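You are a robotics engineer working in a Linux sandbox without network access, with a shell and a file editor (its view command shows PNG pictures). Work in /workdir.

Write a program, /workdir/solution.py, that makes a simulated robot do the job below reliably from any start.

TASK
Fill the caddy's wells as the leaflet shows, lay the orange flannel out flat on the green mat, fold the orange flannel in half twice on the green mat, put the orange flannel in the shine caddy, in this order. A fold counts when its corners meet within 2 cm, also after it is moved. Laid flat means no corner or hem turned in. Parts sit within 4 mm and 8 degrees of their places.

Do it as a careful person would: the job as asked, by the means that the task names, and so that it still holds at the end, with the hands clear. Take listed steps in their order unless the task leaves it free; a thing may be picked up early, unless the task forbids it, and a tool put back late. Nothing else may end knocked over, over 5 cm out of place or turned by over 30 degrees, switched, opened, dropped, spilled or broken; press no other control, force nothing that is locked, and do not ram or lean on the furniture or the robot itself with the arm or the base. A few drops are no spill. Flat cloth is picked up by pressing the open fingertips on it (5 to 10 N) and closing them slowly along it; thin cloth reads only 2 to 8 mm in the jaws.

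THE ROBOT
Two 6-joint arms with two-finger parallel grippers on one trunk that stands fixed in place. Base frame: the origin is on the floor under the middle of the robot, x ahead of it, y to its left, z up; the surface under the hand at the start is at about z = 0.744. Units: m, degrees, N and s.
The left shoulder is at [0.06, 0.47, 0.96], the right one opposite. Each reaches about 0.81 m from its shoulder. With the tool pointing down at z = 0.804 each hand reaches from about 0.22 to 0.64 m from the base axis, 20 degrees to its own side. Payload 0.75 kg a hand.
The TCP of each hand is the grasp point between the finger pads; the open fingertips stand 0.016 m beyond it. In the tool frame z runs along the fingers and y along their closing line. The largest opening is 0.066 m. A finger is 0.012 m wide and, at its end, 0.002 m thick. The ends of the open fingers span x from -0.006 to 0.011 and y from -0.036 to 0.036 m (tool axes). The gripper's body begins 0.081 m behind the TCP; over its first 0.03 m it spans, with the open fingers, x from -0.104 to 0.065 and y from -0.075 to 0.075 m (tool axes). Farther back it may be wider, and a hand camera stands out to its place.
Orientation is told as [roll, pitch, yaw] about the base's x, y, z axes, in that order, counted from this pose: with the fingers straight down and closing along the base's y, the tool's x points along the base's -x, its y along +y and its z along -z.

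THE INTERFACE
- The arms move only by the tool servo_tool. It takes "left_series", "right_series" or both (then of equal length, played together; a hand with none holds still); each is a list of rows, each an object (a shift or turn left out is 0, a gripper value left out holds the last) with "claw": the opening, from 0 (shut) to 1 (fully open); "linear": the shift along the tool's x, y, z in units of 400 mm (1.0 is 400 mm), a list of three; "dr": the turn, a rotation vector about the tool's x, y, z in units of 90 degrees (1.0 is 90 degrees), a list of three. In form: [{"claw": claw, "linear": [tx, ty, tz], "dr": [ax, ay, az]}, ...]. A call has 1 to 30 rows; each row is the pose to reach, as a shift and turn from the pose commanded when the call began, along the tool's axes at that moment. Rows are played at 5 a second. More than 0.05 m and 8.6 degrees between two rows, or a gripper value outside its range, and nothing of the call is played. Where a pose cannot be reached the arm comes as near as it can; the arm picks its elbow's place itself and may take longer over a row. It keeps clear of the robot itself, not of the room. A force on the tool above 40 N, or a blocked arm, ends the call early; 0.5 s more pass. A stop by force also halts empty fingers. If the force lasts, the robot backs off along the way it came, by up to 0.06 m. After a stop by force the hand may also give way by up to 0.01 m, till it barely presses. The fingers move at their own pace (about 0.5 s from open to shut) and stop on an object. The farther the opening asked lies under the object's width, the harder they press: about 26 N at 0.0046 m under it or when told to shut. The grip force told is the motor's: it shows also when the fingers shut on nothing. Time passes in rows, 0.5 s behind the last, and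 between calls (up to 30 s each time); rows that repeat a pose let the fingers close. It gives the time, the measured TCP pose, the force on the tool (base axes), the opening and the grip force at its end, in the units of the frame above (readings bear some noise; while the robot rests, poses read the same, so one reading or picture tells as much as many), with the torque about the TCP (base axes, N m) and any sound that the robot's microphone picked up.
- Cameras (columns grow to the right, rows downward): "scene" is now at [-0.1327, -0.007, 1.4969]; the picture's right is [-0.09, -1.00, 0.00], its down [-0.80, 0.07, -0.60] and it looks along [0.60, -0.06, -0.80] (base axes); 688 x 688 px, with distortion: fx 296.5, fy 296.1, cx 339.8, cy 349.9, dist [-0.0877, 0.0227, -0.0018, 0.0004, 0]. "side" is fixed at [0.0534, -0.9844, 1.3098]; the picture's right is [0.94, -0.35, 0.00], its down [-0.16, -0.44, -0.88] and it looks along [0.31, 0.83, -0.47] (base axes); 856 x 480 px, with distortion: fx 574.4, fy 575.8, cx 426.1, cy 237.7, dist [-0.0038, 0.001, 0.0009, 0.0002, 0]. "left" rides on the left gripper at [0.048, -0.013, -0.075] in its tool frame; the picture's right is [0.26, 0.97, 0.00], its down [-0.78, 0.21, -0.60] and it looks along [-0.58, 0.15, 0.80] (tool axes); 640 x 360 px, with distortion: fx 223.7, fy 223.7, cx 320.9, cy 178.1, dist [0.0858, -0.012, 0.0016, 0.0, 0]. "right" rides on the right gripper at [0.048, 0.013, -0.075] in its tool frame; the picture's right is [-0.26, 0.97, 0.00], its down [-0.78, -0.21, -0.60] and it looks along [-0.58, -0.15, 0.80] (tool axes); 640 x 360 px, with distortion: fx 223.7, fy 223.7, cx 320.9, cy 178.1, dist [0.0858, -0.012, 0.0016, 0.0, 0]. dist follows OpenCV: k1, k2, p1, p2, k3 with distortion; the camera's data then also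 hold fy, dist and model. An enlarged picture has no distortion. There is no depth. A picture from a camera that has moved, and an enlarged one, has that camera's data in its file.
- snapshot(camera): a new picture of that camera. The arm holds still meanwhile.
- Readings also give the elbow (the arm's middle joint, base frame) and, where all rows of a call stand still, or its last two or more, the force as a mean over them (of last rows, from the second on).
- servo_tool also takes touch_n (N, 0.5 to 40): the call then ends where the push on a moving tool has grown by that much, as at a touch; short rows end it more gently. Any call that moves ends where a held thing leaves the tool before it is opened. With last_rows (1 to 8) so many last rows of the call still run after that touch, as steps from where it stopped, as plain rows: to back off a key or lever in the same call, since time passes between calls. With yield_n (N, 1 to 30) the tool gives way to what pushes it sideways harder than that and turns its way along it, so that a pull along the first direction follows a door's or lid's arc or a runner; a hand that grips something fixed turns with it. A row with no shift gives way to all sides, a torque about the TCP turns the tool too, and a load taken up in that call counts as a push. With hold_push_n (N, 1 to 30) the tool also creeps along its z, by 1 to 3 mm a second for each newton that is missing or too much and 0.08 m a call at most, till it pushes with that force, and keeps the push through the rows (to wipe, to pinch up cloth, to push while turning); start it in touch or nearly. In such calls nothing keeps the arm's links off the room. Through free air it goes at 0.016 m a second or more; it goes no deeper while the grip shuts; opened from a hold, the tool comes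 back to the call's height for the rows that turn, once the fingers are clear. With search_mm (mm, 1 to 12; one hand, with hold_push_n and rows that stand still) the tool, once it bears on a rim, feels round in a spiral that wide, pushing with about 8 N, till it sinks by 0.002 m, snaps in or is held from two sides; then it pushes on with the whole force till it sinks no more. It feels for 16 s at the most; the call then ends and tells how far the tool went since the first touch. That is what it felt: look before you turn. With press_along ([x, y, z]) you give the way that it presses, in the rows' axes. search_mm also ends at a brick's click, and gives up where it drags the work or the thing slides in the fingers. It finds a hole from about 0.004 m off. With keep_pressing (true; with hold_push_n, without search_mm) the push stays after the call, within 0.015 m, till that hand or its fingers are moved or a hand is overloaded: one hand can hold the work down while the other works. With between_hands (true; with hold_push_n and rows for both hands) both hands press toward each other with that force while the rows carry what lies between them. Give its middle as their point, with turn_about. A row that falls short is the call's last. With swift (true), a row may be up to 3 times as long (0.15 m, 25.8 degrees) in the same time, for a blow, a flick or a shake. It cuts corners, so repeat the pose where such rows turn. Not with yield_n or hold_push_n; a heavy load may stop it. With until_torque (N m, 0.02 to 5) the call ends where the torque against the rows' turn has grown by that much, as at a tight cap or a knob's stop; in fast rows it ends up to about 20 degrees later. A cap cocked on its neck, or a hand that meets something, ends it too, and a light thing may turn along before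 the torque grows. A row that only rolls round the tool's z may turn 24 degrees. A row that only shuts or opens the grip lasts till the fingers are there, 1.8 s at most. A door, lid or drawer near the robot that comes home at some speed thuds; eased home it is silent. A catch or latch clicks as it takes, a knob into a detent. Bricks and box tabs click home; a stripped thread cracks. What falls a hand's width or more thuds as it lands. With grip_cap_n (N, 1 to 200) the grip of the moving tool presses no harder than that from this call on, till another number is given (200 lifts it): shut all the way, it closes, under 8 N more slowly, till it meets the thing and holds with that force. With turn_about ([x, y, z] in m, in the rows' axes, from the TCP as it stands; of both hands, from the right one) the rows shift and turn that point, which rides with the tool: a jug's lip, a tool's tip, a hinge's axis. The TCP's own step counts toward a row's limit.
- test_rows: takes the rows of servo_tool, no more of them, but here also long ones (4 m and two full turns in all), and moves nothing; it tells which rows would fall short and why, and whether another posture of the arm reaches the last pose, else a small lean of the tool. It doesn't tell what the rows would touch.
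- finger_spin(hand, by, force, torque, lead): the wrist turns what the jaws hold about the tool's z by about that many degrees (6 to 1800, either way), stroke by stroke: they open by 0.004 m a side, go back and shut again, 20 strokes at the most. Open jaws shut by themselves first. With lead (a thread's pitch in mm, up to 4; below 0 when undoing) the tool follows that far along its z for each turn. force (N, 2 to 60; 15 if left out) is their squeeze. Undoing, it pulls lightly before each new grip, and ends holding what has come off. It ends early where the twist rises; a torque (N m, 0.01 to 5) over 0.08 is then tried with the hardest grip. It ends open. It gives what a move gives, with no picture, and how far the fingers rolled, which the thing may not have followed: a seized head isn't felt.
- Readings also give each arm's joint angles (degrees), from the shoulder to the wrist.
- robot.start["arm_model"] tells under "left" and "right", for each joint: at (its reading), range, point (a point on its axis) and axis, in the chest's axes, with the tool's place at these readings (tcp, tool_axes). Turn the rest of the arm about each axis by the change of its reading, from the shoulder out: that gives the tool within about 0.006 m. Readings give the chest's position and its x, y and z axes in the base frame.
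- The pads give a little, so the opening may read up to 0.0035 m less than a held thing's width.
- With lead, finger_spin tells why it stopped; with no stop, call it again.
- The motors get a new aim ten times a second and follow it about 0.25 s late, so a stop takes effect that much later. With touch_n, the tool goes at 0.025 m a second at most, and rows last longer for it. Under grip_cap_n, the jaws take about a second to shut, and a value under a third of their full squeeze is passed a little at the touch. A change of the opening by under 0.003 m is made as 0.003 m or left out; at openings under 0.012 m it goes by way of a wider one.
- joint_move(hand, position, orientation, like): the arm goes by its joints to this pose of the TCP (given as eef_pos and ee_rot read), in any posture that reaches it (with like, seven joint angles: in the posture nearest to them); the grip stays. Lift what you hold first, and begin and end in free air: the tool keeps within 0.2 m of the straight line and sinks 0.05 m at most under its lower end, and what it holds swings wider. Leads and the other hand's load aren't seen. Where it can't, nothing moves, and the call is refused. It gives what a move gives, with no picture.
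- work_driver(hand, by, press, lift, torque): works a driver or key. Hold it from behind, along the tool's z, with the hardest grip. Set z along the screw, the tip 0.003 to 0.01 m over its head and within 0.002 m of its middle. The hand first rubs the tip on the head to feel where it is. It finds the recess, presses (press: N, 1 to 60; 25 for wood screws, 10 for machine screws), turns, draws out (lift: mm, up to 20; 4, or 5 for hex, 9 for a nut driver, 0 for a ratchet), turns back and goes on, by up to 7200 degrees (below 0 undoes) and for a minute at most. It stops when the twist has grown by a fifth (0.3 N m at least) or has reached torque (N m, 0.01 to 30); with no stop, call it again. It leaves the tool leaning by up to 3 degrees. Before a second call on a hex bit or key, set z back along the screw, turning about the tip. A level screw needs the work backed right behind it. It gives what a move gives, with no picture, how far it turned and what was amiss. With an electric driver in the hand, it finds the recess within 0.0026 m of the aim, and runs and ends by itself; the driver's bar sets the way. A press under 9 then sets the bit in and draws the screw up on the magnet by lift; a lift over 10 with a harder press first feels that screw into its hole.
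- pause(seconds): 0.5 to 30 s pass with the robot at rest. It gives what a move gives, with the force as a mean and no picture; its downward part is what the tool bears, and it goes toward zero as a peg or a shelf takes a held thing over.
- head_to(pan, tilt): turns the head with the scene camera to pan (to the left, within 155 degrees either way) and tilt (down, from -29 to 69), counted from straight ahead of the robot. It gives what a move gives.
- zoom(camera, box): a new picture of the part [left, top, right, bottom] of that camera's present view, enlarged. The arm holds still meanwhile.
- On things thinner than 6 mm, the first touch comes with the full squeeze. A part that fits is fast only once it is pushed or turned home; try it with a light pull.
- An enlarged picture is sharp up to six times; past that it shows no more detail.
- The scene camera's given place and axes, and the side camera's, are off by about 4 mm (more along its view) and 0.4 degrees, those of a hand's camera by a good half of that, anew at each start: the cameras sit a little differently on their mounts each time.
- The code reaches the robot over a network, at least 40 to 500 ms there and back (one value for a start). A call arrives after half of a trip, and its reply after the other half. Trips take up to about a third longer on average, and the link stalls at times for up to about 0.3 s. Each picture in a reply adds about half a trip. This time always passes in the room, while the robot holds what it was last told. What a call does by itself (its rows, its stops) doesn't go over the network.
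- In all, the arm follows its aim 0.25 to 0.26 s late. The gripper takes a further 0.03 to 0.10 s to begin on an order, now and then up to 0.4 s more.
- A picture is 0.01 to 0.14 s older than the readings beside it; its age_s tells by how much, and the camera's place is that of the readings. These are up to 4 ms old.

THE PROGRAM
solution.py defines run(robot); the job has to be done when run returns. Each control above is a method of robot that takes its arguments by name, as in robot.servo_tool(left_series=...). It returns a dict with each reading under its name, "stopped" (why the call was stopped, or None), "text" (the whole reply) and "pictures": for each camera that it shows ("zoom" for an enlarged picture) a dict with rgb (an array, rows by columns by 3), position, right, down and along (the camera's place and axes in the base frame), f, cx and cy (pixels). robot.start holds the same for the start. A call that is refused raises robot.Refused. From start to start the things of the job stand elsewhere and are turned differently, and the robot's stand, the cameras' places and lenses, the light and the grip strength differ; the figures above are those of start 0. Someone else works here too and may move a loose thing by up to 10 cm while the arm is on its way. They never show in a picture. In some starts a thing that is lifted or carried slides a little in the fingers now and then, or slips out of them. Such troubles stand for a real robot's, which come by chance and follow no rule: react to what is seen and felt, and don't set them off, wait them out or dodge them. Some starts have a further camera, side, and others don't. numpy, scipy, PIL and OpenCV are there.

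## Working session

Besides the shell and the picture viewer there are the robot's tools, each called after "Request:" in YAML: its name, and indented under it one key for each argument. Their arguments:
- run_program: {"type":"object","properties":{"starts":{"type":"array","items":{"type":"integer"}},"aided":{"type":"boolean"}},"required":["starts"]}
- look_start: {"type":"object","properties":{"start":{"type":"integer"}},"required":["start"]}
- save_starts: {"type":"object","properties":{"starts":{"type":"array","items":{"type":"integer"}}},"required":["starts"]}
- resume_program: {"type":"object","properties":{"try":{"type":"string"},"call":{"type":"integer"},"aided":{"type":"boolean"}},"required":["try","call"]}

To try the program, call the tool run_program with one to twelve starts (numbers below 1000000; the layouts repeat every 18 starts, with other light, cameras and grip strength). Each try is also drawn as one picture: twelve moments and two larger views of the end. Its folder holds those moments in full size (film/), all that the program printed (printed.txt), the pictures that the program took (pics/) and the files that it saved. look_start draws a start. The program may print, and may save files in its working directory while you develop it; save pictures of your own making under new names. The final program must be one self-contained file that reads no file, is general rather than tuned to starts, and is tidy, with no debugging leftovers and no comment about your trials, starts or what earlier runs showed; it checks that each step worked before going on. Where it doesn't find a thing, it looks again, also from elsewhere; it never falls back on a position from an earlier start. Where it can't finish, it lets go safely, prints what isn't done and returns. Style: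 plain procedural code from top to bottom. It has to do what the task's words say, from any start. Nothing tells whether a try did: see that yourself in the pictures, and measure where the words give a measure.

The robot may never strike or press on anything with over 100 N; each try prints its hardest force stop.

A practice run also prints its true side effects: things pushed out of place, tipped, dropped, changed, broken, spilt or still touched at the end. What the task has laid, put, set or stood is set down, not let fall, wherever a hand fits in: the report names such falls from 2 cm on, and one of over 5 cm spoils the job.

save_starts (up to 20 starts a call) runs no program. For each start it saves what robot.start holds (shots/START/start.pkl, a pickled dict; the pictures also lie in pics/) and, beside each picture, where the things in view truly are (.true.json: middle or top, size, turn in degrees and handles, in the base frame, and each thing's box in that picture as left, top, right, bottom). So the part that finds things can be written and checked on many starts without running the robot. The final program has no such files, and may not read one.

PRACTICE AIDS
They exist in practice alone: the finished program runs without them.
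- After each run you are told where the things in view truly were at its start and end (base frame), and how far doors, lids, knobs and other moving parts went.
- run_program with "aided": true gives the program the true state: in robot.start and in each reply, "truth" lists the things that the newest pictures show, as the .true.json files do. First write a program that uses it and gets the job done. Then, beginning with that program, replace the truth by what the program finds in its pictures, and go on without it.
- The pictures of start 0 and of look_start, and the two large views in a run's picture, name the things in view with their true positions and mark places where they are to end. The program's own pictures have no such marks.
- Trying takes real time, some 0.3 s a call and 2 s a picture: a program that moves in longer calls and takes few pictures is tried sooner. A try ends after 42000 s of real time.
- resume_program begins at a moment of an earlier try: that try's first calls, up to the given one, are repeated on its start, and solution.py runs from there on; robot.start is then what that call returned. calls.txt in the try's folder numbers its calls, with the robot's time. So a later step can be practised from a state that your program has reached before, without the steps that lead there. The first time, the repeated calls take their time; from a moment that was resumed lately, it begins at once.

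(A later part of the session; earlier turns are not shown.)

```bash
cd /workdir && cat dev/60_fold.py dev/70_stow.py
```

```text
# ---------------------------------------------------------------- folding

# The way of the hands over the fold: reach beyond it and height, as shares of the cloth's length from there to the jaws.
FOLD_PATH = np.array([(-0.69, 0.55), (-0.32, 0.81), (0.05, 0.85), (0.42, 0.67), (0.69, 0.39), (0.88, 0.2), (1.0, 0.13)])
PEEL = 0.008  # how much higher and further they go with two layers


def look_beyond(start, near, far, width):
    """An enlarged view of the bench between two reaches beyond a frame, and the low and the high corner of that region."""
    region = corners_of(np.r_[from_frame(start, [(near + far) / 2, 0.0, 0.0])[:2], start[2]], ((far - near) / 2, width / 2), CLOTH_Z)
    return scene_zoom(region), region.min(0), region.max(0)


def on_mat(point, half):
    """The place nearest to a point where a cloth, this long and wide from its middle, lies on the mat."""
    room = MAT_HALF - np.r_[half, 0.0]
    return from_frame(state["mat"], np.clip(to_frame(state["mat"], point), 0.012 - room, room - (0.001, 0.01, 0.0)))[:2]


def draw_taut(flannel, hold):
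    """Pulls the flannel toward the robot by the held hem. Gives the frame midway between the hands."""
    start = np.r_[min(0.275, state["mat"][0] - 0.087), on_mat(flannel["middle"], flannel["sides"][1:3] / 2)[1], state["mat"][2]]
    carry_hem(start, [(0.025, 0.022), (0.0, 0.022)], hold, 0.01)
    settle(HANDS, 0.002, 1)
    return start


def fold_line(start, span, doubled):
    """The point of the taut flannel's middle stripe that lies beyond the left hand, and the bearing to fold it along.

    That is square to the stripe. The doubled flannel is folded along its length instead, so that its open corners meet."""
    flannel = map_flannel(*look_beyond(start, 0.07, 0.28, span + 0.11))
    VIEWS[-1][1]["tag"] = "look taut"; cloth("taut")
    if flannel is None:
        raise Trouble("the held flannel was not seen")
    flannel["middle"] = from_frame(start, [FLANNEL / 2 - HEM, 0.0, CLOTH_Z])
    across, along = (middle_line(flannel, start[2] + np.radians(about + np.arange(-12, 12, 0.25)))[0] for about in (0, 90))
    point = tips_of("left")[:2] - across[:2] * (across @ at_height(tips_of("left"), 1.0))
    log("FOLD LINE", point, "across %.1f along %.1f" % (math.degrees(bearing(across)), math.degrees(bearing(along)) - 90))
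    return at_height(point, MAT_Z), bearing(along) - math.pi / 2 if doubled else bearing(across)


def layer_left(start, span):
    """Whether some of the flannel stayed on the mat where the hands have lifted its hem."""
    view, low, high = look_beyond(start, -0.045, 0.005, span + 0.08)
    VIEWS[-1][1]["tag"] = "look lifted"; cloth("lifted")
    area = opened(tints_at(view, level_grid(low, high, CELL, CLOTH_Z))[0] > 0.6, 3).sum() * CELL ** 2
    log("LEFT %.0f" % (1e6 * area))
    return area > 0.0005


def fold_path(ends, lengths, yaw, pitch, peel):
    """Poses of the hands on their way over the fold to two ends. With a peel, they go higher and roll the fold further on."""
    peels = peel * np.interp(FOLD_PATH[:, 1], (FOLD_PATH[-1, 1], FOLD_PATH[:, 1].max()), (0, 1))
    return [hem_poses(ends + np.outer(lengths, (reach - 1) * heading(yaw) + height * UP) + more * (heading(yaw) + UP), yaw, pitch)
            for (reach, height), more in zip(FOLD_PATH, peels)]


def shortfall(yaw):
    """By how much the held corners will fall short of the far ones. The left hand's camera sees their stripe and that far edge."""
    grid = level_grid((-0.075, -0.05), (0.06, -0.02), CELL, CLOTH_Z)
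    warmth, redness, _ = tints_at(hand_view("left"), from_frame(np.r_[tips_of("left")[:2], yaw], grid))
    VIEWS[-1][1]["tag"] = "s laid"; cloth("laid")
    reaches, is_cloth = grid[:, 0, 0], warmth > 0.5
    if is_cloth.mean() < 0.3:
        return 0.0
    edge = np.median(reaches[(opened(~is_cloth, 5) & (reaches > 0.004)[:, None] | (reaches > 0.055)[:, None]).argmax(0)])
    contrast = line_contrast(stripes_in(warmth, redness, is_cloth).T)[:, reaches[7:-7] < -0.018]
    stripe = np.median([reaches[7 + part.mean(0).argmax()] for part in np.array_split(contrast, 3)])
    log("SHORTFALL edge %.0f stripe %.0f e %.0f" % (1000 * edge, 1000 * stripe, 1000 * (edge - stripe) - 70))
    return edge - stripe - 0.07


def lay_on_corners(ends, lengths, yaw, pitch):
    """Takes the held hem over the fold again till it lies over the far one. Just pulling it there would drag the whole flannel."""
    peel = PEEL
    for tolerance in (0.005, 0.006, 0.008):
        short = np.clip(shortfall(yaw), -0.02, np.clip(leaflet_room(ends[0]) - 0.018, 0.0, 0.015))
        if abs(short) < tolerance:
            return
        ends, peel = ends + short * heading(yaw), np.clip(peel + 1.5 * short, -0.015, 0.035)
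        path = fold_path(ends, lengths, yaw, pitch, peel)
        follow_both(path[-2:1:-1] + path[3:], 0.015)
        settle(HANDS, 0.0015, 2)
    log("LAST", shortfall(yaw))


def fold(flannel, gaps, pitch, doubled):
    """Both hands pinch the near hem, these gaps from its ends, and carry it onto the far one.

    Each goes to its mirror image beyond the fold: the cloth doesn't shear, so any other way would skew the fold."""
    spots = near_spots(flannel, gaps)
    span = line_of(spots["left"][0], spots["right"][0])[2]
    poses = next(filter(None, (hem_grips(spots, pitch, roll=3.5 * doubled, depth=depth) for depth in np.arange(0.01, 0.026, 0.003))), None)
    if poses is None:
        raise Trouble("the flannel's hem is out of reach")
    if not pinch_hem(poses, spots):
        return
    start = draw_taut(flannel, (span, pitch))
    point, yaw = fold_line(start, span, doubled)
    tips = np.array([at_height(tips_of(hand), MAT_Z) for hand in HANDS])
    lengths = np.clip((point - tips) @ heading(yaw), 0.075, 0.13)
    log("LENGTHS", np.round(1000 * lengths))
    ends = tips + np.outer(2 * lengths + 0.005 * doubled, heading(yaw))
    path = fold_path(ends, lengths, yaw, pitch, PEEL * doubled)
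    follow_both(path[:1], 0.015)
    if doubled and layer_left(start, span) or not holding(HANDS):
        carry_hem(start, [(0.0, 0.022), (-0.01, 0.012)], (span, pitch), 0.015)
    else:
        follow_both(path[1:], 0.015)
        settle(HANDS, 0.0015, 2)
        if doubled:
            lay_on_corners(ends, lengths, yaw, pitch)
        peek(HANDS, "laid")
    let_go(HANDS)


def first_fold(flannel):
    fold(flannel, (0.016, 0.016), FACE_TO_FACE, False)


def second_fold(flannel):
    """The left hand keeps so near the closed edge that it stands on both layers, whichever of them is the wider."""
    fold(flannel, (flannel["sides"][2] - 0.111, 0.014), BACK_TO_BACK, True)


def corner_stripes(flannel, number, parts):
    """The ways along both sides from a corner of the box, and how far along each the top layer's stripe runs, in parts."""
    before, corner, after = (flannel["box"][(number + k) % 4] for k in (-1, 0, 1))
    ways = np.array([level(after - corner), level(before - corner)])
    return ways, np.r_[stripe_depths(flannel, corner + 0.115 * ways[1], corner + 0.025 * ways[1], parts, 0.042),
                       stripe_depths(flannel, corner + 0.025 * ways[0], corner + 0.115 * ways[0], parts, 0.042)]


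def top_corner(flannel, number, height):
    """Where a corner of the top layer belongs, at a height over the mat, as its stripes tell."""
    ways, depths = corner_stripes(flannel, number, 1)
    point = flannel["box"][number] + (depths - FIRST_STRIPE + 0.004) @ ways
    return point + height * (state["lens"]["position"] - point) / (state["lens"]["position"] - point)[2]


def corner_spot(flannel, number, height, way):
    """The spot at a top corner's end of the hem that lies across the side toward the next corner (way 1) or the last (-1)."""
    inward, along = (level(flannel["box"][(number + k) % 4] - flannel["box"][number]) for k in (way, -way))
    return top_corner(flannel, number, height) + 0.013 * along, inward


def stroke_strip(flannel):
    stroke_hem(top_corner(flannel, FAR_LEFT, 0.003), top_corner(flannel, FAR_RIGHT, 0.003), FACE_TO_FACE)


def crimp_strip(flannel):
    """Only the corner that will lie inside. The other is taken better while it is a little raised."""
    crimp(*corner_spot(flannel, FAR_RIGHT, 0.003, -1))


def turn_strip(flannel):
    """Presses both hands on the doubled flannel and turns it, so that its closed edge lies on the right."""
    end = np.r_[on_mat([0.425, 0.0, 0.0], (FLANNEL / 2, FLANNEL / 4)), state["mat"][2] + math.pi / 2 + 0.06]
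    path = [side_by_side({hand: (from_frame(frame, [-0.01, 0.1 * SIDE[hand], MAT_Z + 0.004]), frame[2],
                                 8 * outward(hand, np.r_[frame[:2], 0.0])) for hand in HANDS})
            for frame in np.linspace(flannel["frame"], end, 9)]
    approach(path[0])
    go(path[0], 0.03 * UP, step=0.02, jaws=0.0)
    press(path[0], 4.0)
    follow_both(path[1:], 0.008)
    rise(HANDS, 0.06 * UP)


def stroke_packet(flannel):
    stroke_hem(top_corner(flannel, FAR_LEFT, 0.007), top_corner(flannel, FAR_RIGHT, 0.007), BACK_TO_BACK)


def turn_packet(flannel):
    """Presses both fingertips on the twice folded flannel, draws it near and turns its open corner toward the robot."""
    start, end = flannel["box"].mean(0), np.r_[on_mat([0.38, -0.08, 0.0], (0.095, 0.095)), CLOTH_Z]
    facing = bearing(outward("right", start)) - 0.25
    path = [pressing("right", start + math.sin(angle) * (end - start), facing + angle) for angle in np.linspace(0, math.pi / 2, 9)]
    if None in path:
        raise Trouble("the folded flannel is out of reach")
    approach({"right": path[0]})
    go({"right": path[0]}, 0.03 * UP, step=0.02, jaws=FULL_OPENING)
    press({"right": path[0]}, 4.0)
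    follow({"right": path[1:]}, step=0.008)
    state["open corner"] = heading(0.7 * math.pi)
    rise(["right"], 0.06 * UP)


def crimp_packet(flannel):
    crimp(*corner_spot(flannel, open_corner(flannel), 0.007, 1))


def open_corner(flannel):
    """The number of the corner of the box where the flannel's own corners meet."""
    return np.argmax(flannel["box"] @ state["open corner"])


def has_shape(flannel, share, width, length):
    """Whether the flannel covers this share of its area, in a rectangle of about this size."""
    return (abs(flannel["area"] / FLANNEL ** 2 - share - 0.025) < 0.05 and flannel["gaps"].max() < 0.028
            and np.abs(flannel["sides"] - [width, length] * 2 - 0.004).max() < 0.028)


def lies_on_mat(flannel):
    return overhang(flannel["box"]) < 0.025


def corner_meets(flannel, number):
    """Whether the top layer's stripes put its corner over the outermost one, and none is missing there."""
    ways, depths = corner_stripes(flannel, number, 3)
    misses = np.median(depths.reshape(2, 3), 1) - FIRST_STRIPE
    log("MEETS", number, np.round(1000 * depths), "gap %.0f" % (1000 * flannel["gaps"][number]))
    return np.linalg.norm(misses) < 0.017 and flannel["gaps"][number] < 0.017


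def is_doubled(flannel):
    return has_shape(flannel, 0.5, FLANNEL, FLANNEL / 2) and lies_on_mat(flannel)


def hems_meet(flannel):
    return is_doubled(flannel) and corner_meets(flannel, FAR_LEFT) and corner_meets(flannel, FAR_RIGHT)


def is_lengthwise(flannel):
    return has_shape(flannel, 0.5, FLANNEL / 2, FLANNEL) and lies_on_mat(flannel)


def is_quartered(flannel):
    return has_shape(flannel, 0.25, FLANNEL / 2, FLANNEL / 2)


def corners_meet(flannel):
    return (is_quartered(flannel) and lies_on_mat(flannel) and corner_meets(flannel, open_corner(flannel))
            and flannel["sides"].max() < FLANNEL / 2 + 0.021)


# ---------------------------------------------------------------- putting the flannel in the caddy

TRAY_MIDDLE = np.array([0.04, 0.0, 0.0])  # in the caddy's frame
TRAY_HALF = np.array([0.0975, 0.115])
# The way of the closed corner over the tray's left wall: left of the tray's middle, height over its floor, and turn.
STOW_PATH = ((0.2, 0.023, -0.2), (0.15, 0.05, -0.4), (0.08, 0.05, -0.6), (0.0, 0.05, -0.6), (-0.05, 0.03, -0.6),
             (-0.07, 0.008, -0.6))


def stow(flannel):
    """The right hand pinches the closed corner, which keeps the layers together, and draws the flannel into the tray."""
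    find_caddy([])
    corner = flannel["box"][open_corner(flannel) - 2]
    inward = level(flannel["box"].mean(0) - corner)
    pose = pressing("right", corner + 0.017 * inward, bearing(np.cross(inward, UP)), 0, 3.0 * inward)
    if pose is None:
        raise Trouble("the folded flannel is out of reach")
    approach({"right": pose})
    if not pinch({"right": pose}, {"right": 0.023 * inward}, 0.05, 9.0, 0.012 * UP):
        return
    log("THICK %.4f" % thickness("right")); cloth("up")
    start = to_frame(state["caddy"], held_point("right")) - TRAY_MIDDLE
    stages = [stage for stage in STOW_PATH[:-1] if stage[0] < start[1]] + [STOW_PATH[-1]]
    follow({"right": [carrying("right", from_frame(state["caddy"], TRAY_MIDDLE + [0.016, left, TRAY_Z + height]),
                               state["caddy"][2] + math.pi / 4 + angle) for left, height, angle in stages]}, step=0.012)
    cloth("laid")
    set_jaws({"right": 0.03}, 4)
    go(goals(["right"]), 0.09 * UP, step=0.015)


def is_stowed(flannel):
    inside = np.abs(to_frame(state["caddy"], flannel["box"]) - TRAY_MIDDLE)[:, :2] < TRAY_HALF + (0.025, 0.008)
    return is_quartered(flannel) and inside.all() and corner_meets(flannel, open_corner(flannel))
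```

Request:
run_program:
  starts: [1,3,5,7,9,11,12,14,16,20,26,35]
  aided: true

```text
start 1: the program ran to its end; ended at 2180 s after 1299 calls; force stops 0; side effects: none; picture: runs/119_start1/film.png
truly, at the start (base frame, m): wax tin middle [0.344, 0.299, 0.753], turned -88.0 degrees; dauber middle [0.312, 0.089, 0.779], turned -42.0 degrees; cream jar middle [0.4, 0.086, 0.764], turned -93.0 degrees; edge dye bottle middle [0.374, 0.156, 0.777], turned -101.0 degrees; orange flannel middle [0.636, 0.19, 0.753], its own corners [[0.668, 0.173, 0.741], [0.637, 0.086, 0.741], [0.622, 0.079, 0.749], [0.544, 0.26, 0.741]], 37% lying open; green mat top [0.495, -0.135, 0.744], turned -90.0 degrees; caddy top [0.525, -0.46, 0.746], turned -90.0 degrees; shine caddy middle [0.485, -0.46, 0.756], turned -90.0 degrees; leaflet middle [0.767, -0.334, 0.873], turned -96.0 degrees
truly, at the end (base frame, m): wax tin middle [0.383, -0.372, 0.759], turned -158.0 degrees; dauber middle [0.38, -0.434, 0.785], turned -169.0 degrees; cream jar middle [0.379, -0.49, 0.77], turned 118.0 degrees; edge dye bottle middle [0.379, -0.548, 0.783], turned 125.0 degrees; orange flannel middle [0.531, -0.456, 0.75], its own corners [[0.523, -0.36, 0.752], [0.523, -0.384, 0.755], [0.527, -0.367, 0.757], [0.525, -0.362, 0.758]], 26% lying open; green mat top [0.495, -0.135, 0.744], turned -90.0 degrees; caddy top [0.524, -0.456, 0.746], turned -91.0 degrees; dark heel lift middle [0.394, 0.623, 0.761], turned 0.0 degrees; rubber top piece middle [0.394, 0.535, 0.762], turned 0.0 degrees; steel shank middle [0.43, 0.473, 0.76], turned 0.0 degrees; dark heel lift middle [0.494, 0.623, 0.761], turned 0.0 degrees; leather sole middle [0.495, 0.723, 0.768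], turned 0.0 degrees; cork filler middle [0.497, 0.536, 0.76], turned 0.0 degrees; parts board middle [0.495, 0.615, 0.756], turned -90.0 degrees; shine caddy middle [0.484, -0.456, 0.756], turned -91.0 degrees; heel dowel middle [0.523, 0.475, 0.769], turned 0.0 degrees

start 3: the program ran to its end; ended at 1224 s after 767 calls; force stops 0; side effects: none; picture: runs/119_start3/film.png
truly, at the start (base frame, m): wax tin middle [0.38, 0.354, 0.753], turned -11.0 degrees; dauber middle [0.336, 0.139, 0.779], turned -23.0 degrees; cream jar middle [0.301, 0.279, 0.764], turned 109.0 degrees; edge dye bottle middle [0.296, 0.374, 0.777], turned -120.0 degrees; orange flannel middle [0.579, 0.285, 0.755], its own corners [[0.613, 0.268, 0.741], [0.58, 0.194, 0.741], [0.61, 0.187, 0.741], [0.486, 0.32, 0.741]], 35% lying open; green mat top [0.445, -0.085, 0.744], turned -90.0 degrees; caddy top [0.475, -0.41, 0.746], turned -90.0 degrees; steel shank middle [0.38, 0.523, 0.76], turned 0.0 degrees; heel dowel middle [0.473, 0.525, 0.769], turned 0.0 degrees; heel dowel middle [0.518, 0.525, 0.769], turned 0.0 degrees; rubber top piece middle [0.344, 0.585, 0.762], turned 0.0 degrees; cork filler middle [0.447, 0.586, 0.76], turned 0.0 degrees; toe plate middle [0.541, 0.585, 0.761], turned 0.0 degrees
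truly, at the end (base frame, m): wax tin middle [0.335, -0.329, 0.759], turned -78.0 degrees; dauber middle [0.334, -0.393, 0.785], turned -30.0 degrees; cream jar middle [0.333, -0.45, 0.77], turned -38.0 degrees; edge dye bottle middle [0.333, -0.509, 0.783], turned 75.0 degrees; orange flannel middle [0.481, -0.431, 0.751], its own corners [[0.476, -0.346, 0.754], [0.472, -0.338, 0.753], [0.467, -0.342, 0.754], [0.491, -0.338, 0.753]], 27% lying open; green mat top [0.445, -0.085, 0.744], turned -90.0 degrees; caddy top [0.478, -0.415, 0.746], turned -90.0 degrees; rubber top piece middle [0.344, 0.585, 0.762], turned 0.0 degrees; dark heel lift middle [0.344, 0.673, 0.761], turned 0.0 degrees; steel shank middle [0.38, 0.523, 0.76], turned 0.0 degrees; cork filler middle [0.447, 0.586, 0.76], turned 0.0 degrees; dark heel lift middle [0.444, 0.673, 0.761], turned 0.0 degrees; parts board middle [0.445, 0.665, 0.756], turned -90.0 degrees; heel dowel middle [0.473, 0.525, 0.769], turned 0.0 degrees; leather sole middle [0.445, 0.773, 0.768], turned 0.0 degrees; heel dowel middle [0.518, 0.525, 0.769], turned 0.0 degrees

start 5: the program ran to its end; ended at 1231 s after 785 calls; force stops 0; side effects: none; picture: runs/119_start5/film.png
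truly, at the start (base frame, m): wax tin middle [0.352, 0.513, 0.753], turned 90.0 degrees; dauber middle [0.337, 0.302, 0.779], turned -141.0 degrees; cream jar middle [0.345, 0.402, 0.764], turned -33.0 degrees; edge dye bottle middle [0.435, 0.313, 0.777], turned 137.0 degrees; orange flannel middle [0.593, 0.403, 0.756], its own corners [[0.616, 0.38, 0.741], [0.583, 0.298, 0.741], [0.624, 0.305, 0.742], [0.514, 0.458, 0.741]], 32% lying open; green mat top [0.445, 0.065, 0.744], turned -90.0 degrees; caddy top [0.475, -0.26, 0.746], turned -90.0 degrees; shine caddy middle [0.435, -0.26, 0.756], turned -90.0 degrees; steel shank middle [0.38, 0.673, 0.76], turned 0.0 degrees; heel dowel middle [0.473, 0.675, 0.769], turned 0.0 degrees; heel dowel middle [0.518, 0.675, 0.769], turned 0.0 degrees
truly, at the end (base frame, m): wax tin middle [0.33, -0.178, 0.759], turned 2.0 degrees; dauber middle [0.331, -0.242, 0.785], turned -161.0 degrees; cream jar middle [0.33, -0.298, 0.77], turned -81.0 degrees; edge dye bottle middle [0.33, -0.356, 0.783], turned 120.0 degrees; orange flannel middle [0.48, -0.258, 0.75], its own corners [[0.484, -0.171, 0.757], [0.478, -0.177, 0.763], [0.473, -0.164, 0.753], [0.478, -0.163, 0.755]], 27% lying open; green mat top [0.445, 0.065, 0.744], turned -90.0 degrees; caddy top [0.474, -0.261, 0.746], turned -90.0 degrees; steel shank middle [0.38, 0.673, 0.76], turned 0.0 degrees; rubber top piece middle [0.344, 0.735, 0.762], turned 0.0 degrees; heel dowel middle [0.473, 0.675, 0.769], turned 0.0 degrees; cork filler middle [0.447, 0.736, 0.76], turned 0.0 degrees; dark heel lift middle [0.344, 0.823, 0.761], turned 0.0 degrees; toe half middle [0.478, -0.698, 0.761], turned 0.0 degrees; heel dowel middle [0.518, 0.675, 0.769],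 turned 0.0 degrees; toe half middle [0.477, -0.782, 0.761], turned 0.0 degrees; dark heel lift middle [0.444, 0.823, 0.761], turned 0.0 degrees

start 7: the program ran to its end; ended at 2306 s after 1380 calls; force stops 0; side effects: none; picture: runs/119_start7/film.png
truly, at the start (base frame, m): wax tin middle [0.327, 0.327, 0.753], turned 171.0 degrees; dauber middle [0.307, 0.157, 0.779], turned -72.0 degrees; cream jar middle [0.402, 0.125, 0.764], turned -127.0 degrees; edge dye bottle middle [0.305, 0.067, 0.777], turned -38.0 degrees; orange flannel middle [0.548, 0.2, 0.755], its own corners [[0.584, 0.195, 0.741], [0.605, 0.104, 0.741], [0.622, 0.14, 0.743], [0.471, 0.199, 0.741]], 32% lying open; green mat top [0.445, -0.135, 0.744], turned -90.0 degrees; caddy top [0.475, -0.46, 0.746], turned -90.0 degrees; shine caddy middle [0.435, -0.46, 0.756], turned -90.0 degrees; leaflet middle [0.724, -0.276, 0.873], turned -93.0 degrees
truly, at the end (base frame, m): wax tin middle [0.329, -0.377, 0.759], turned 97.0 degrees; dauber middle [0.33, -0.44, 0.785], turned -83.0 degrees; cream jar middle [0.33, -0.498, 0.77], turned 80.0 degrees; edge dye bottle middle [0.33, -0.554, 0.783], turned -169.0 degrees; orange flannel middle [0.477, -0.471, 0.751], its own corners [[0.464, -0.377, 0.756], [0.461, -0.38, 0.75], [0.462, -0.382, 0.747], [0.464, -0.393, 0.771]], 26% lying open; green mat top [0.445, -0.135, 0.744], turned -90.0 degrees; caddy top [0.474, -0.46, 0.746], turned -90.0 degrees; dark heel lift middle [0.344, 0.623, 0.761], turned 0.0 degrees; rubber top piece middle [0.344, 0.535, 0.762], turned 0.0 degrees; dark heel lift middle [0.444, 0.623, 0.761], turned 0.0 degrees; steel shank middle [0.38, 0.473, 0.76], turned 0.0 degrees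; cork filler middle [0.447, 0.536, 0.76], turned 0.0 degrees; leather sole middle [0.445, 0.723, 0.768], turned 0.0 degrees; parts board middle [0.445, 0.615, 0.756], turned -90.0 degrees; heel dowel middle [0.473, 0.475, 0.769], turned 0.0 degrees; shine caddy middle [0.434, -0.46, 0.756], turned -90.0 degrees

start 9: the program ran to its end; ended at 2544 s after 1399 calls; force stops 0; side effects: none; picture: runs/119_start9/film.png
truly, at the start (base frame, m): wax tin middle [0.348, 0.399, 0.753], turned 103.0 degrees; dauber middle [0.3, 0.301, 0.779], turned 110.0 degrees; cream jar middle [0.374, 0.479, 0.764], turned -29.0 degrees; edge dye bottle middle [0.424, 0.316, 0.777], turned 65.0 degrees; orange flannel middle [0.589, 0.411, 0.756], its own corners [[0.614, 0.402, 0.741], [0.597, 0.319, 0.741], [0.643, 0.329, 0.742], [0.491, 0.436, 0.741]], 34% lying open; green mat top [0.445, 0.065, 0.744], turned -90.0 degrees; caddy top [0.475, -0.26, 0.746], turned -90.0 degrees; shine caddy middle [0.435, -0.26, 0.756], turned -90.0 degrees; steel shank middle [0.38, 0.673, 0.76], turned 0.0 degrees; heel dowel middle [0.473, 0.675, 0.769], turned 0.0 degrees; heel dowel middle [0.518, 0.675, 0.769], turned 0.0 degrees; rubber top piece middle [0.344, 0.735, 0.762], turned 0.0 degrees
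truly, at the end (base frame, m): wax tin middle [0.33, -0.174, 0.759], turned 14.0 degrees; dauber middle [0.329, -0.238, 0.785], turned 94.0 degrees; cream jar middle [0.33, -0.294, 0.77], turned -82.0 degrees; edge dye bottle middle [0.328, -0.354, 0.783], turned 49.0 degrees; orange flannel middle [0.486, -0.259, 0.751], its own corners [[0.492, -0.175, 0.764], [0.486, -0.172, 0.76], [0.495, -0.168, 0.76], [0.498, -0.169, 0.758]], 27% lying open; green mat top [0.445, 0.065, 0.744], turned -90.0 degrees; caddy top [0.473, -0.259, 0.746], turned -91.0 degrees; steel shank middle [0.38, 0.673, 0.76], turned 0.0 degrees; rubber top piece middle [0.344, 0.735, 0.762], turned 0.0 degrees; heel dowel middle [0.473, 0.675, 0.769], turned 0.0 degrees; cork filler middle [0.447, 0.736, 0.76], turned 0.0 degrees; dark heel lift middle [0.344, 0.823, 0.761], turned 0.0 degrees; toe half middle [0.478, -0.698, 0.761], turned 0.0 degrees; heel dowel middle [0.518, 0.675, 0.769], turned 0.0 degrees; toe half middle [0.477, -0.782, 0.761], turned 0.0 degrees; dark heel lift middle [0.444, 0.823, 0.761], turned 0.0 degrees

start 11: the program ran to its end; ended at 946 s after 434 calls; force stops 0; side effects: none; picture: runs/119_start11/film.png
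truly, at the start (base frame, m): wax tin middle [0.306, 0.321, 0.753], turned -24.0 degrees; dauber middle [0.272, 0.21, 0.779], turned -115.0 degrees; cream jar middle [0.415, 0.285, 0.764], turned -65.0 degrees; edge dye bottle middle [0.326, 0.234, 0.777], turned -170.0 degrees; orange flannel middle [0.534, 0.423, 0.756], its own corners [[0.554, 0.404, 0.741], [0.522, 0.324, 0.761], [0.565, 0.345, 0.751], [0.458, 0.468, 0.741]], 29% lying open; green mat top [0.445, 0.015, 0.744], turned -90.0 degrees; caddy top [0.475, -0.31, 0.746], turned -90.0 degrees; steel shank middle [0.38, 0.623, 0.76], turned 0.0 degrees
truly, at the end (base frame, m): wax tin middle [0.282, -0.208, 0.768], turned -125.0 degrees; dauber middle [0.272, 0.21, 0.779], turned -115.0 degrees; cream jar middle [0.415, 0.285, 0.764], turned -65.0 degrees; edge dye bottle middle [0.326, 0.234, 0.777], turned -170.0 degrees; orange flannel middle [0.534, 0.423, 0.756], its own corners [[0.554, 0.404, 0.741], [0.522, 0.324, 0.761], [0.565, 0.345, 0.751], [0.458, 0.468, 0.741]], 29% lying open; green mat top [0.445, 0.015, 0.744], turned -90.0 degrees; caddy top [0.479, -0.344, 0.746], turned -83.0 degrees; shine caddy middle [0.439, -0.349, 0.756], turned -83.0 degrees; rubber top piece middle [0.344, 0.685, 0.762], turned 0.0 degrees; steel shank middle [0.38, 0.623, 0.76], turned 0.0 degrees; dark heel lift middle [0.344, 0.773, 0.761], turned 0.0 degrees; cork filler middle [0.447, 0.686, 0.76], turned 0.0 degrees; heel dowel middle [0.473, 0.625, 0.769], turned 0.0 degrees; dark heel lift middle [0.444, 0.773, 0.761], turned 0.0 degrees; heel dowel middle [0.518, 0.625, 0.769], turned 0.0 degrees; parts board middle [0.445, 0.765, 0.756], turned -90.0 degrees
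<run_path>.Trouble: the wells could not all be filled

start 12: the program ran to its end; ended at 1655 s after 906 calls; force stops 0; side effects: none; picture: runs/119_start12/film.png
truly, at the start (base frame, m): wax tin middle [0.24, 0.217, 0.753], turned 143.0 degrees; dauber middle [0.265, 0.424, 0.779], turned 169.0 degrees; cream jar middle [0.317, 0.267, 0.764], turned -90.0 degrees; edge dye bottle middle [0.333, 0.174, 0.777], turned -100.0 degrees; orange flannel middle [0.496, 0.279, 0.756], its own corners [[0.525, 0.268, 0.741], [0.498, 0.177, 0.741], [0.547, 0.194, 0.744], [0.43, 0.31, 0.741]], 29% lying open; green mat top [0.395, -0.085, 0.744], turned -90.0 degrees; caddy top [0.425, -0.41, 0.746], turned -90.0 degrees; steel shank middle [0.33, 0.523, 0.76], turned 0.0 degrees; heel dowel middle [0.423, 0.525, 0.769], turned 0.0 degrees; heel dowel middle [0.468, 0.525, 0.769], turned 0.0 degrees; cork filler middle [0.397, 0.586, 0.76], turned 0.0 degrees; rubber top piece middle [0.294, 0.585, 0.762], turned 0.0 degrees
truly, at the end (base frame, m): wax tin middle [0.261, -0.327, 0.759], turned 19.0 degrees; dauber middle [0.264, -0.39, 0.785], turned 128.0 degrees; cream jar middle [0.263, -0.446, 0.77], turned 113.0 degrees; edge dye bottle middle [0.265, -0.504, 0.783], turned 130.0 degrees; orange flannel middle [0.399, -0.405, 0.75], its own corners [[0.387, -0.315, 0.752], [0.384, -0.317, 0.759], [0.37, -0.317, 0.749], [0.376, -0.317, 0.755]], 27% lying open; green mat top [0.395, -0.085, 0.744], turned -90.0 degrees; caddy top [0.406, -0.407, 0.746], turned -89.0 degrees; rubber top piece middle [0.294, 0.585, 0.762], turned 0.0 degrees; dark heel lift middle [0.294, 0.673, 0.761], turned 0.0 degrees; cork filler middle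 [0.397, 0.586, 0.76], turned 0.0 degrees; dark heel lift middle [0.394, 0.673, 0.761], turned 0.0 degrees; steel shank middle [0.33, 0.523, 0.76], turned 0.0 degrees; parts board middle [0.395, 0.665, 0.756], turned -90.0 degrees; heel dowel middle [0.423, 0.525, 0.769], turned 0.0 degrees; leather sole middle [0.395, 0.773, 0.768], turned 0.0 degrees; heel dowel middle [0.468, 0.525, 0.769], turned 0.0 degrees

start 14: the program ran to its end; ended at 314 s after 160 calls; force stops 0; side effects: none; picture: runs/119_start14/film.png
truly, at the start (base frame, m): wax tin middle [0.238, 0.553, 0.753], turned 164.0 degrees; dauber middle [0.225, 0.315, 0.779], turned -136.0 degrees; cream jar middle [0.325, 0.525, 0.764], turned -42.0 degrees; edge dye bottle middle [0.285, 0.388, 0.777], turned -92.0 degrees; orange flannel middle [0.476, 0.44, 0.755], its own corners [[0.515, 0.427, 0.741], [0.477, 0.344, 0.741], [0.482, 0.336, 0.743], [0.403, 0.479, 0.742]], 37% lying open; green mat top [0.345, 0.065, 0.744], turned -90.0 degrees; caddy top [0.375, -0.26, 0.746], turned -90.0 degrees; shine caddy middle [0.335, -0.26, 0.756], turned -90.0 degrees; leaflet middle [0.627, -0.01, 0.873], turned -94.0 degrees; heel dowel middle [0.372, 0.675, 0.769], turned 0.0 degrees; heel dowel middle [0.417, 0.675, 0.769], turned 0.0 degrees; steel shank middle [0.28, 0.673, 0.76], turned 0.0 degrees; cork filler middle [0.347, 0.736, 0.76], turned 0.0 degrees
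truly, at the end (base frame, m): wax tin middle [0.225, -0.183, 0.759], turned -12.0 degrees; dauber middle [0.226, -0.246, 0.785], turned -123.0 degrees; cream jar middle [0.325, 0.525, 0.764], turned -42.0 degrees; edge dye bottle middle [0.285, 0.388, 0.777], turned -92.0 degrees; orange flannel middle [0.476, 0.44, 0.755], its own corners [[0.515, 0.427, 0.741], [0.477, 0.344, 0.741], [0.482, 0.336, 0.743], [0.403, 0.479, 0.742]], 37% lying open; green mat top [0.345, 0.065, 0.744], turned -90.0 degrees; caddy top [0.369, -0.264, 0.746], turned -89.0 degrees; shine caddy middle [0.329, -0.265, 0.756], turned -89.0 degrees; steel shank middle [0.28, 0.673, 0.76], turned 0.0 degrees; heel dowel middle [0.372, 0.675, 0.769], turned 0.0 degrees; rubber top piece middle [0.244, 0.735, 0.762], turned 0.0 degrees; heel dowel middle [0.417, 0.675, 0.769], turned 0.0 degrees; cork filler middle [0.347, 0.736, 0.76], turned 0.0 degrees; toe plate middle [0.441, 0.735, 0.761], turned 0.0 degrees; dark heel lift middle [0.244, 0.823, 0.761], turned 0.0 degrees; dark heel lift middle [0.344, 0.823, 0.761], turned 0.0 degrees
<run_path>.Trouble: the wax tin was not found

start 16: the program ran to its end; ended at 1537 s after 898 calls; force stops 0; side effects: none; picture: runs/119_start16/film.png
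truly, at the start (base frame, m): wax tin middle [0.326, 0.432, 0.753], turned -46.0 degrees; dauber middle [0.463, 0.463, 0.779], turned -102.0 degrees; cream jar middle [0.451, 0.294, 0.764], turned 157.0 degrees; edge dye bottle middle [0.341, 0.328, 0.777], turned 33.0 degrees; orange flannel middle [0.623, 0.375, 0.757], its own corners [[0.663, 0.368, 0.741], [0.658, 0.281, 0.741], [0.696, 0.303, 0.743], [0.518, 0.397, 0.741]], 30% lying open; green mat top [0.495, 0.015, 0.744], turned -90.0 degrees; caddy top [0.525, -0.31, 0.746], turned -90.0 degrees; steel shank middle [0.43, 0.623, 0.76], turned 0.0 degrees; shine caddy middle [0.485, -0.31, 0.756], turned -90.0 degrees
truly, at the end (base frame, m): wax tin middle [0.38, -0.228, 0.759], turned -124.0 degrees; dauber middle [0.38, -0.291, 0.785], turned -146.0 degrees; cream jar middle [0.381, -0.348, 0.77], turned -81.0 degrees; edge dye bottle middle [0.38, -0.406, 0.783], turned 25.0 degrees; orange flannel middle [0.506, -0.307, 0.751], its own corners [[0.475, -0.218, 0.755], [0.48, -0.218, 0.753], [0.484, -0.22, 0.752], [0.481, -0.221, 0.752]], 26% lying open; green mat top [0.495, 0.015, 0.744], turned -90.0 degrees; caddy top [0.524, -0.31, 0.746], turned -90.0 degrees; rubber top piece middle [0.394, 0.685, 0.762], turned 0.0 degrees; steel shank middle [0.43, 0.623, 0.76], turned 0.0 degrees; dark heel lift middle [0.394, 0.773, 0.761], turned 0.0 degrees; cork filler middle [0.497, 0.686, 0.76], turned 0.0 degrees; heel dowel middle [0.523, 0.625, 0.769], turned 0.0 degrees; dark heel lift middle [0.494, 0.773, 0.761], turned 0.0 degrees; toe half middle [0.528, -0.748, 0.761], turned 0.0 degrees; parts board middle [0.495, 0.765, 0.756], turned -90.0 degrees; heel dowel middle [0.568, 0.625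, 0.769], turned 0.0 degrees

start 20: the program ran to its end; ended at 1632 s after 835 calls; force stops 0; side effects: none; picture: runs/119_start20/film.png
truly, at the start (base frame, m): wax tin middle [0.357, 0.349, 0.753], turned 146.0 degrees; dauber middle [0.269, 0.063, 0.779], turned -17.0 degrees; cream jar middle [0.381, 0.215, 0.764], turned -94.0 degrees; edge dye bottle middle [0.36, 0.147, 0.777], turned 86.0 degrees; orange flannel middle [0.531, 0.164, 0.755], its own corners [[0.561, 0.152, 0.741], [0.532, 0.056, 0.741], [0.546, 0.065, 0.743], [0.446, 0.223, 0.741]], 37% lying open; green mat top [0.445, -0.135, 0.744], turned -90.0 degrees; caddy top [0.475, -0.46, 0.746], turned -90.0 degrees; shine caddy middle [0.435, -0.46, 0.756], turned -90.0 degrees; leaflet middle [0.737, -0.318, 0.873], turned -89.0 degrees; steel shank middle [0.38, 0.473, 0.76], turned 0.0 degrees; heel dowel middle [0.473, 0.475, 0.769], turned 0.0 degrees
truly, at the end (base frame, m): wax tin middle [0.332, -0.376, 0.759], turned 72.0 degrees; dauber middle [0.331, -0.441, 0.785], turned -18.0 degrees; cream jar middle [0.33, -0.497, 0.77], turned 36.0 degrees; edge dye bottle middle [0.331, -0.554, 0.783], turned -56.0 degrees; orange flannel middle [0.481, -0.463, 0.751], its own corners [[0.472, -0.37, 0.752], [0.474, -0.372, 0.75], [0.47, -0.374, 0.747], [0.47, -0.372, 0.761]], 26% lying open; green mat top [0.445, -0.135, 0.744], turned -90.0 degrees; caddy top [0.474, -0.46, 0.746], turned -90.0 degrees; dark heel lift middle [0.344, 0.623, 0.761], turned 0.0 degrees; rubber top piece middle [0.344, 0.535, 0.762], turned 0.0 degrees; dark heel lift middle [0.444, 0.623, 0.761], turned 0.0 degrees; steel shank middle [0.38, 0.473, 0.76], turned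 0.0 degrees; cork filler middle [0.447, 0.536, 0.76], turned 0.0 degrees; leather sole middle [0.445, 0.723, 0.768], turned 0.0 degrees; parts board middle [0.445, 0.615, 0.756], turned -90.0 degrees; shine caddy middle [0.434, -0.46, 0.756], turned -90.0 degrees; heel dowel middle [0.473, 0.475, 0.769], turned 0.0 degrees

start 26: the program ran to its end; ended at 1346 s after 788 calls; force stops 0; side effects: none; picture: runs/119_start26/film.png
truly, at the start (base frame, m): wax tin middle [0.316, 0.468, 0.753], turned -174.0 degrees; dauber middle [0.309, 0.185, 0.779], turned -164.0 degrees; cream jar middle [0.394, 0.195, 0.764], turned 44.0 degrees; edge dye bottle middle [0.406, 0.272, 0.777], turned 138.0 degrees; orange flannel middle [0.556, 0.331, 0.755], its own corners [[0.589, 0.317, 0.741], [0.557, 0.23, 0.743], [0.543, 0.22, 0.741], [0.475, 0.381, 0.741]], 39% lying open; green mat top [0.445, -0.035, 0.744], turned -90.0 degrees; caddy top [0.475, -0.36, 0.746], turned -90.0 degrees
truly, at the end (base frame, m): wax tin middle [0.331, -0.277, 0.759], turned 100.0 degrees; dauber middle [0.332, -0.34, 0.785], turned -172.0 degrees; cream jar middle [0.332, -0.396, 0.77], turned -92.0 degrees; edge dye bottle middle [0.331, -0.456, 0.783], turned -30.0 degrees; orange flannel middle [0.479, -0.365, 0.751], its own corners [[0.49, -0.273, 0.747], [0.475, -0.277, 0.757], [0.466, -0.274, 0.753], [0.47, -0.276, 0.758]], 27% lying open; green mat top [0.445, -0.035, 0.744], turned -90.0 degrees; caddy top [0.476, -0.36, 0.746], turned -90.0 degrees; rubber top piece middle [0.344, 0.635, 0.762], turned 0.0 degrees; steel shank middle [0.38, 0.573, 0.76], turned 0.0 degrees; dark heel lift middle [0.344, 0.723, 0.761], turned 0.0 degrees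; cork filler middle [0.447, 0.636, 0.76], turned 0.0 degrees; heel dowel middle [0.472, 0.575, 0.769], turned 0.0 degrees; dark heel lift middle [0.444, 0.723, 0.761], turned 0.0 degrees; parts board middle [0.445, 0.715, 0.756], turned -90.0 degrees; heel dowel middle [0.517, 0.575, 0.769], turned 0.0 degrees; leather sole middle [0.445, 0.823, 0.768], turned 0.0 degrees

start 35: the program ran to its end; ended at 1733 s after 1031 calls; force stops 0; side effects: none; picture: runs/119_start35/film.png
truly, at the start (base frame, m): wax tin middle [0.442, 0.344, 0.753], turned -144.0 degrees; dauber middle [0.472, 0.154, 0.779], turned -143.0 degrees; cream jar middle [0.358, 0.198, 0.764], turned -116.0 degrees; edge dye bottle middle [0.357, 0.264, 0.777], turned 8.0 degrees; orange flannel middle [0.558, 0.2, 0.756], its own corners [[0.594, 0.169, 0.741], [0.555, 0.093, 0.741], [0.59, 0.123, 0.757], [0.467, 0.304, 0.741]], 32% lying open; green mat top [0.495, -0.135, 0.744], turned -90.0 degrees; caddy top [0.525, -0.46, 0.746], turned -90.0 degrees; steel shank middle [0.43, 0.473, 0.76], turned 0.0 degrees; heel dowel middle [0.523, 0.475, 0.769], turned 0.0 degrees; heel dowel middle [0.568, 0.475, 0.769], turned 0.0 degrees; rubber top piece middle [0.394, 0.535, 0.762], turned 0.0 degrees; cork filler middle [0.497, 0.536, 0.76], turned 0.0 degrees
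truly, at the end (base frame, m): wax tin middle [0.383, -0.376, 0.759], turned 135.0 degrees; dauber middle [0.381, -0.439, 0.785], turned 25.0 degrees; cream jar middle [0.381, -0.496, 0.77], turned 116.0 degrees; edge dye bottle middle [0.383, -0.554, 0.783], turned -139.0 degrees; orange flannel middle [0.534, -0.48, 0.752], its own corners [[0.551, -0.384, 0.755], [0.547, -0.413, 0.748], [0.557, -0.394, 0.751], [0.535, -0.392, 0.76]], 27% lying open; green mat top [0.495, -0.135, 0.744], turned -90.0 degrees; caddy top [0.525, -0.46, 0.746], turned -90.0 degrees; dark heel lift middle [0.394, 0.623, 0.761], turned 0.0 degrees; rubber top piece middle [0.394, 0.535, 0.762], turned 0.0 degrees; steel shank middle [0.43, 0.473, 0.76], turned 0.0 degrees; dark heel lift middle [0.494, 0.623, 0.761], turned 0.0 degrees; leather sole middle [0.495, 0.723, 0.768], turned 0.0 degrees; cork filler middle [0.497, 0.536, 0.76], turned 0.0 degrees; parts board middle [0.495, 0.615, 0.756], turned -90.0 degrees; shine caddy middle [0.485, -0.46, 0.756], turned -90.0 degrees; heel dowel middle [0.523, 0.475, 0.769], turned 0.0 degrees
```

```bash
cd /workdir && for s in 1 3 5 7 9 11 12 14 16 20 26 35; do echo "== $s"; grep -E "NOT|TROUBLE|MEETS|Traceback|Error" runs/119_start$s/printed.txt | cut -c1-110 | tr '\n' ';' | cut -c1-1500; echo; done
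```

```text
== 1

== 3

== 5

== 7

== 9

== 11

== 12

== 14

== 16

== 20

== 26

== 35
```

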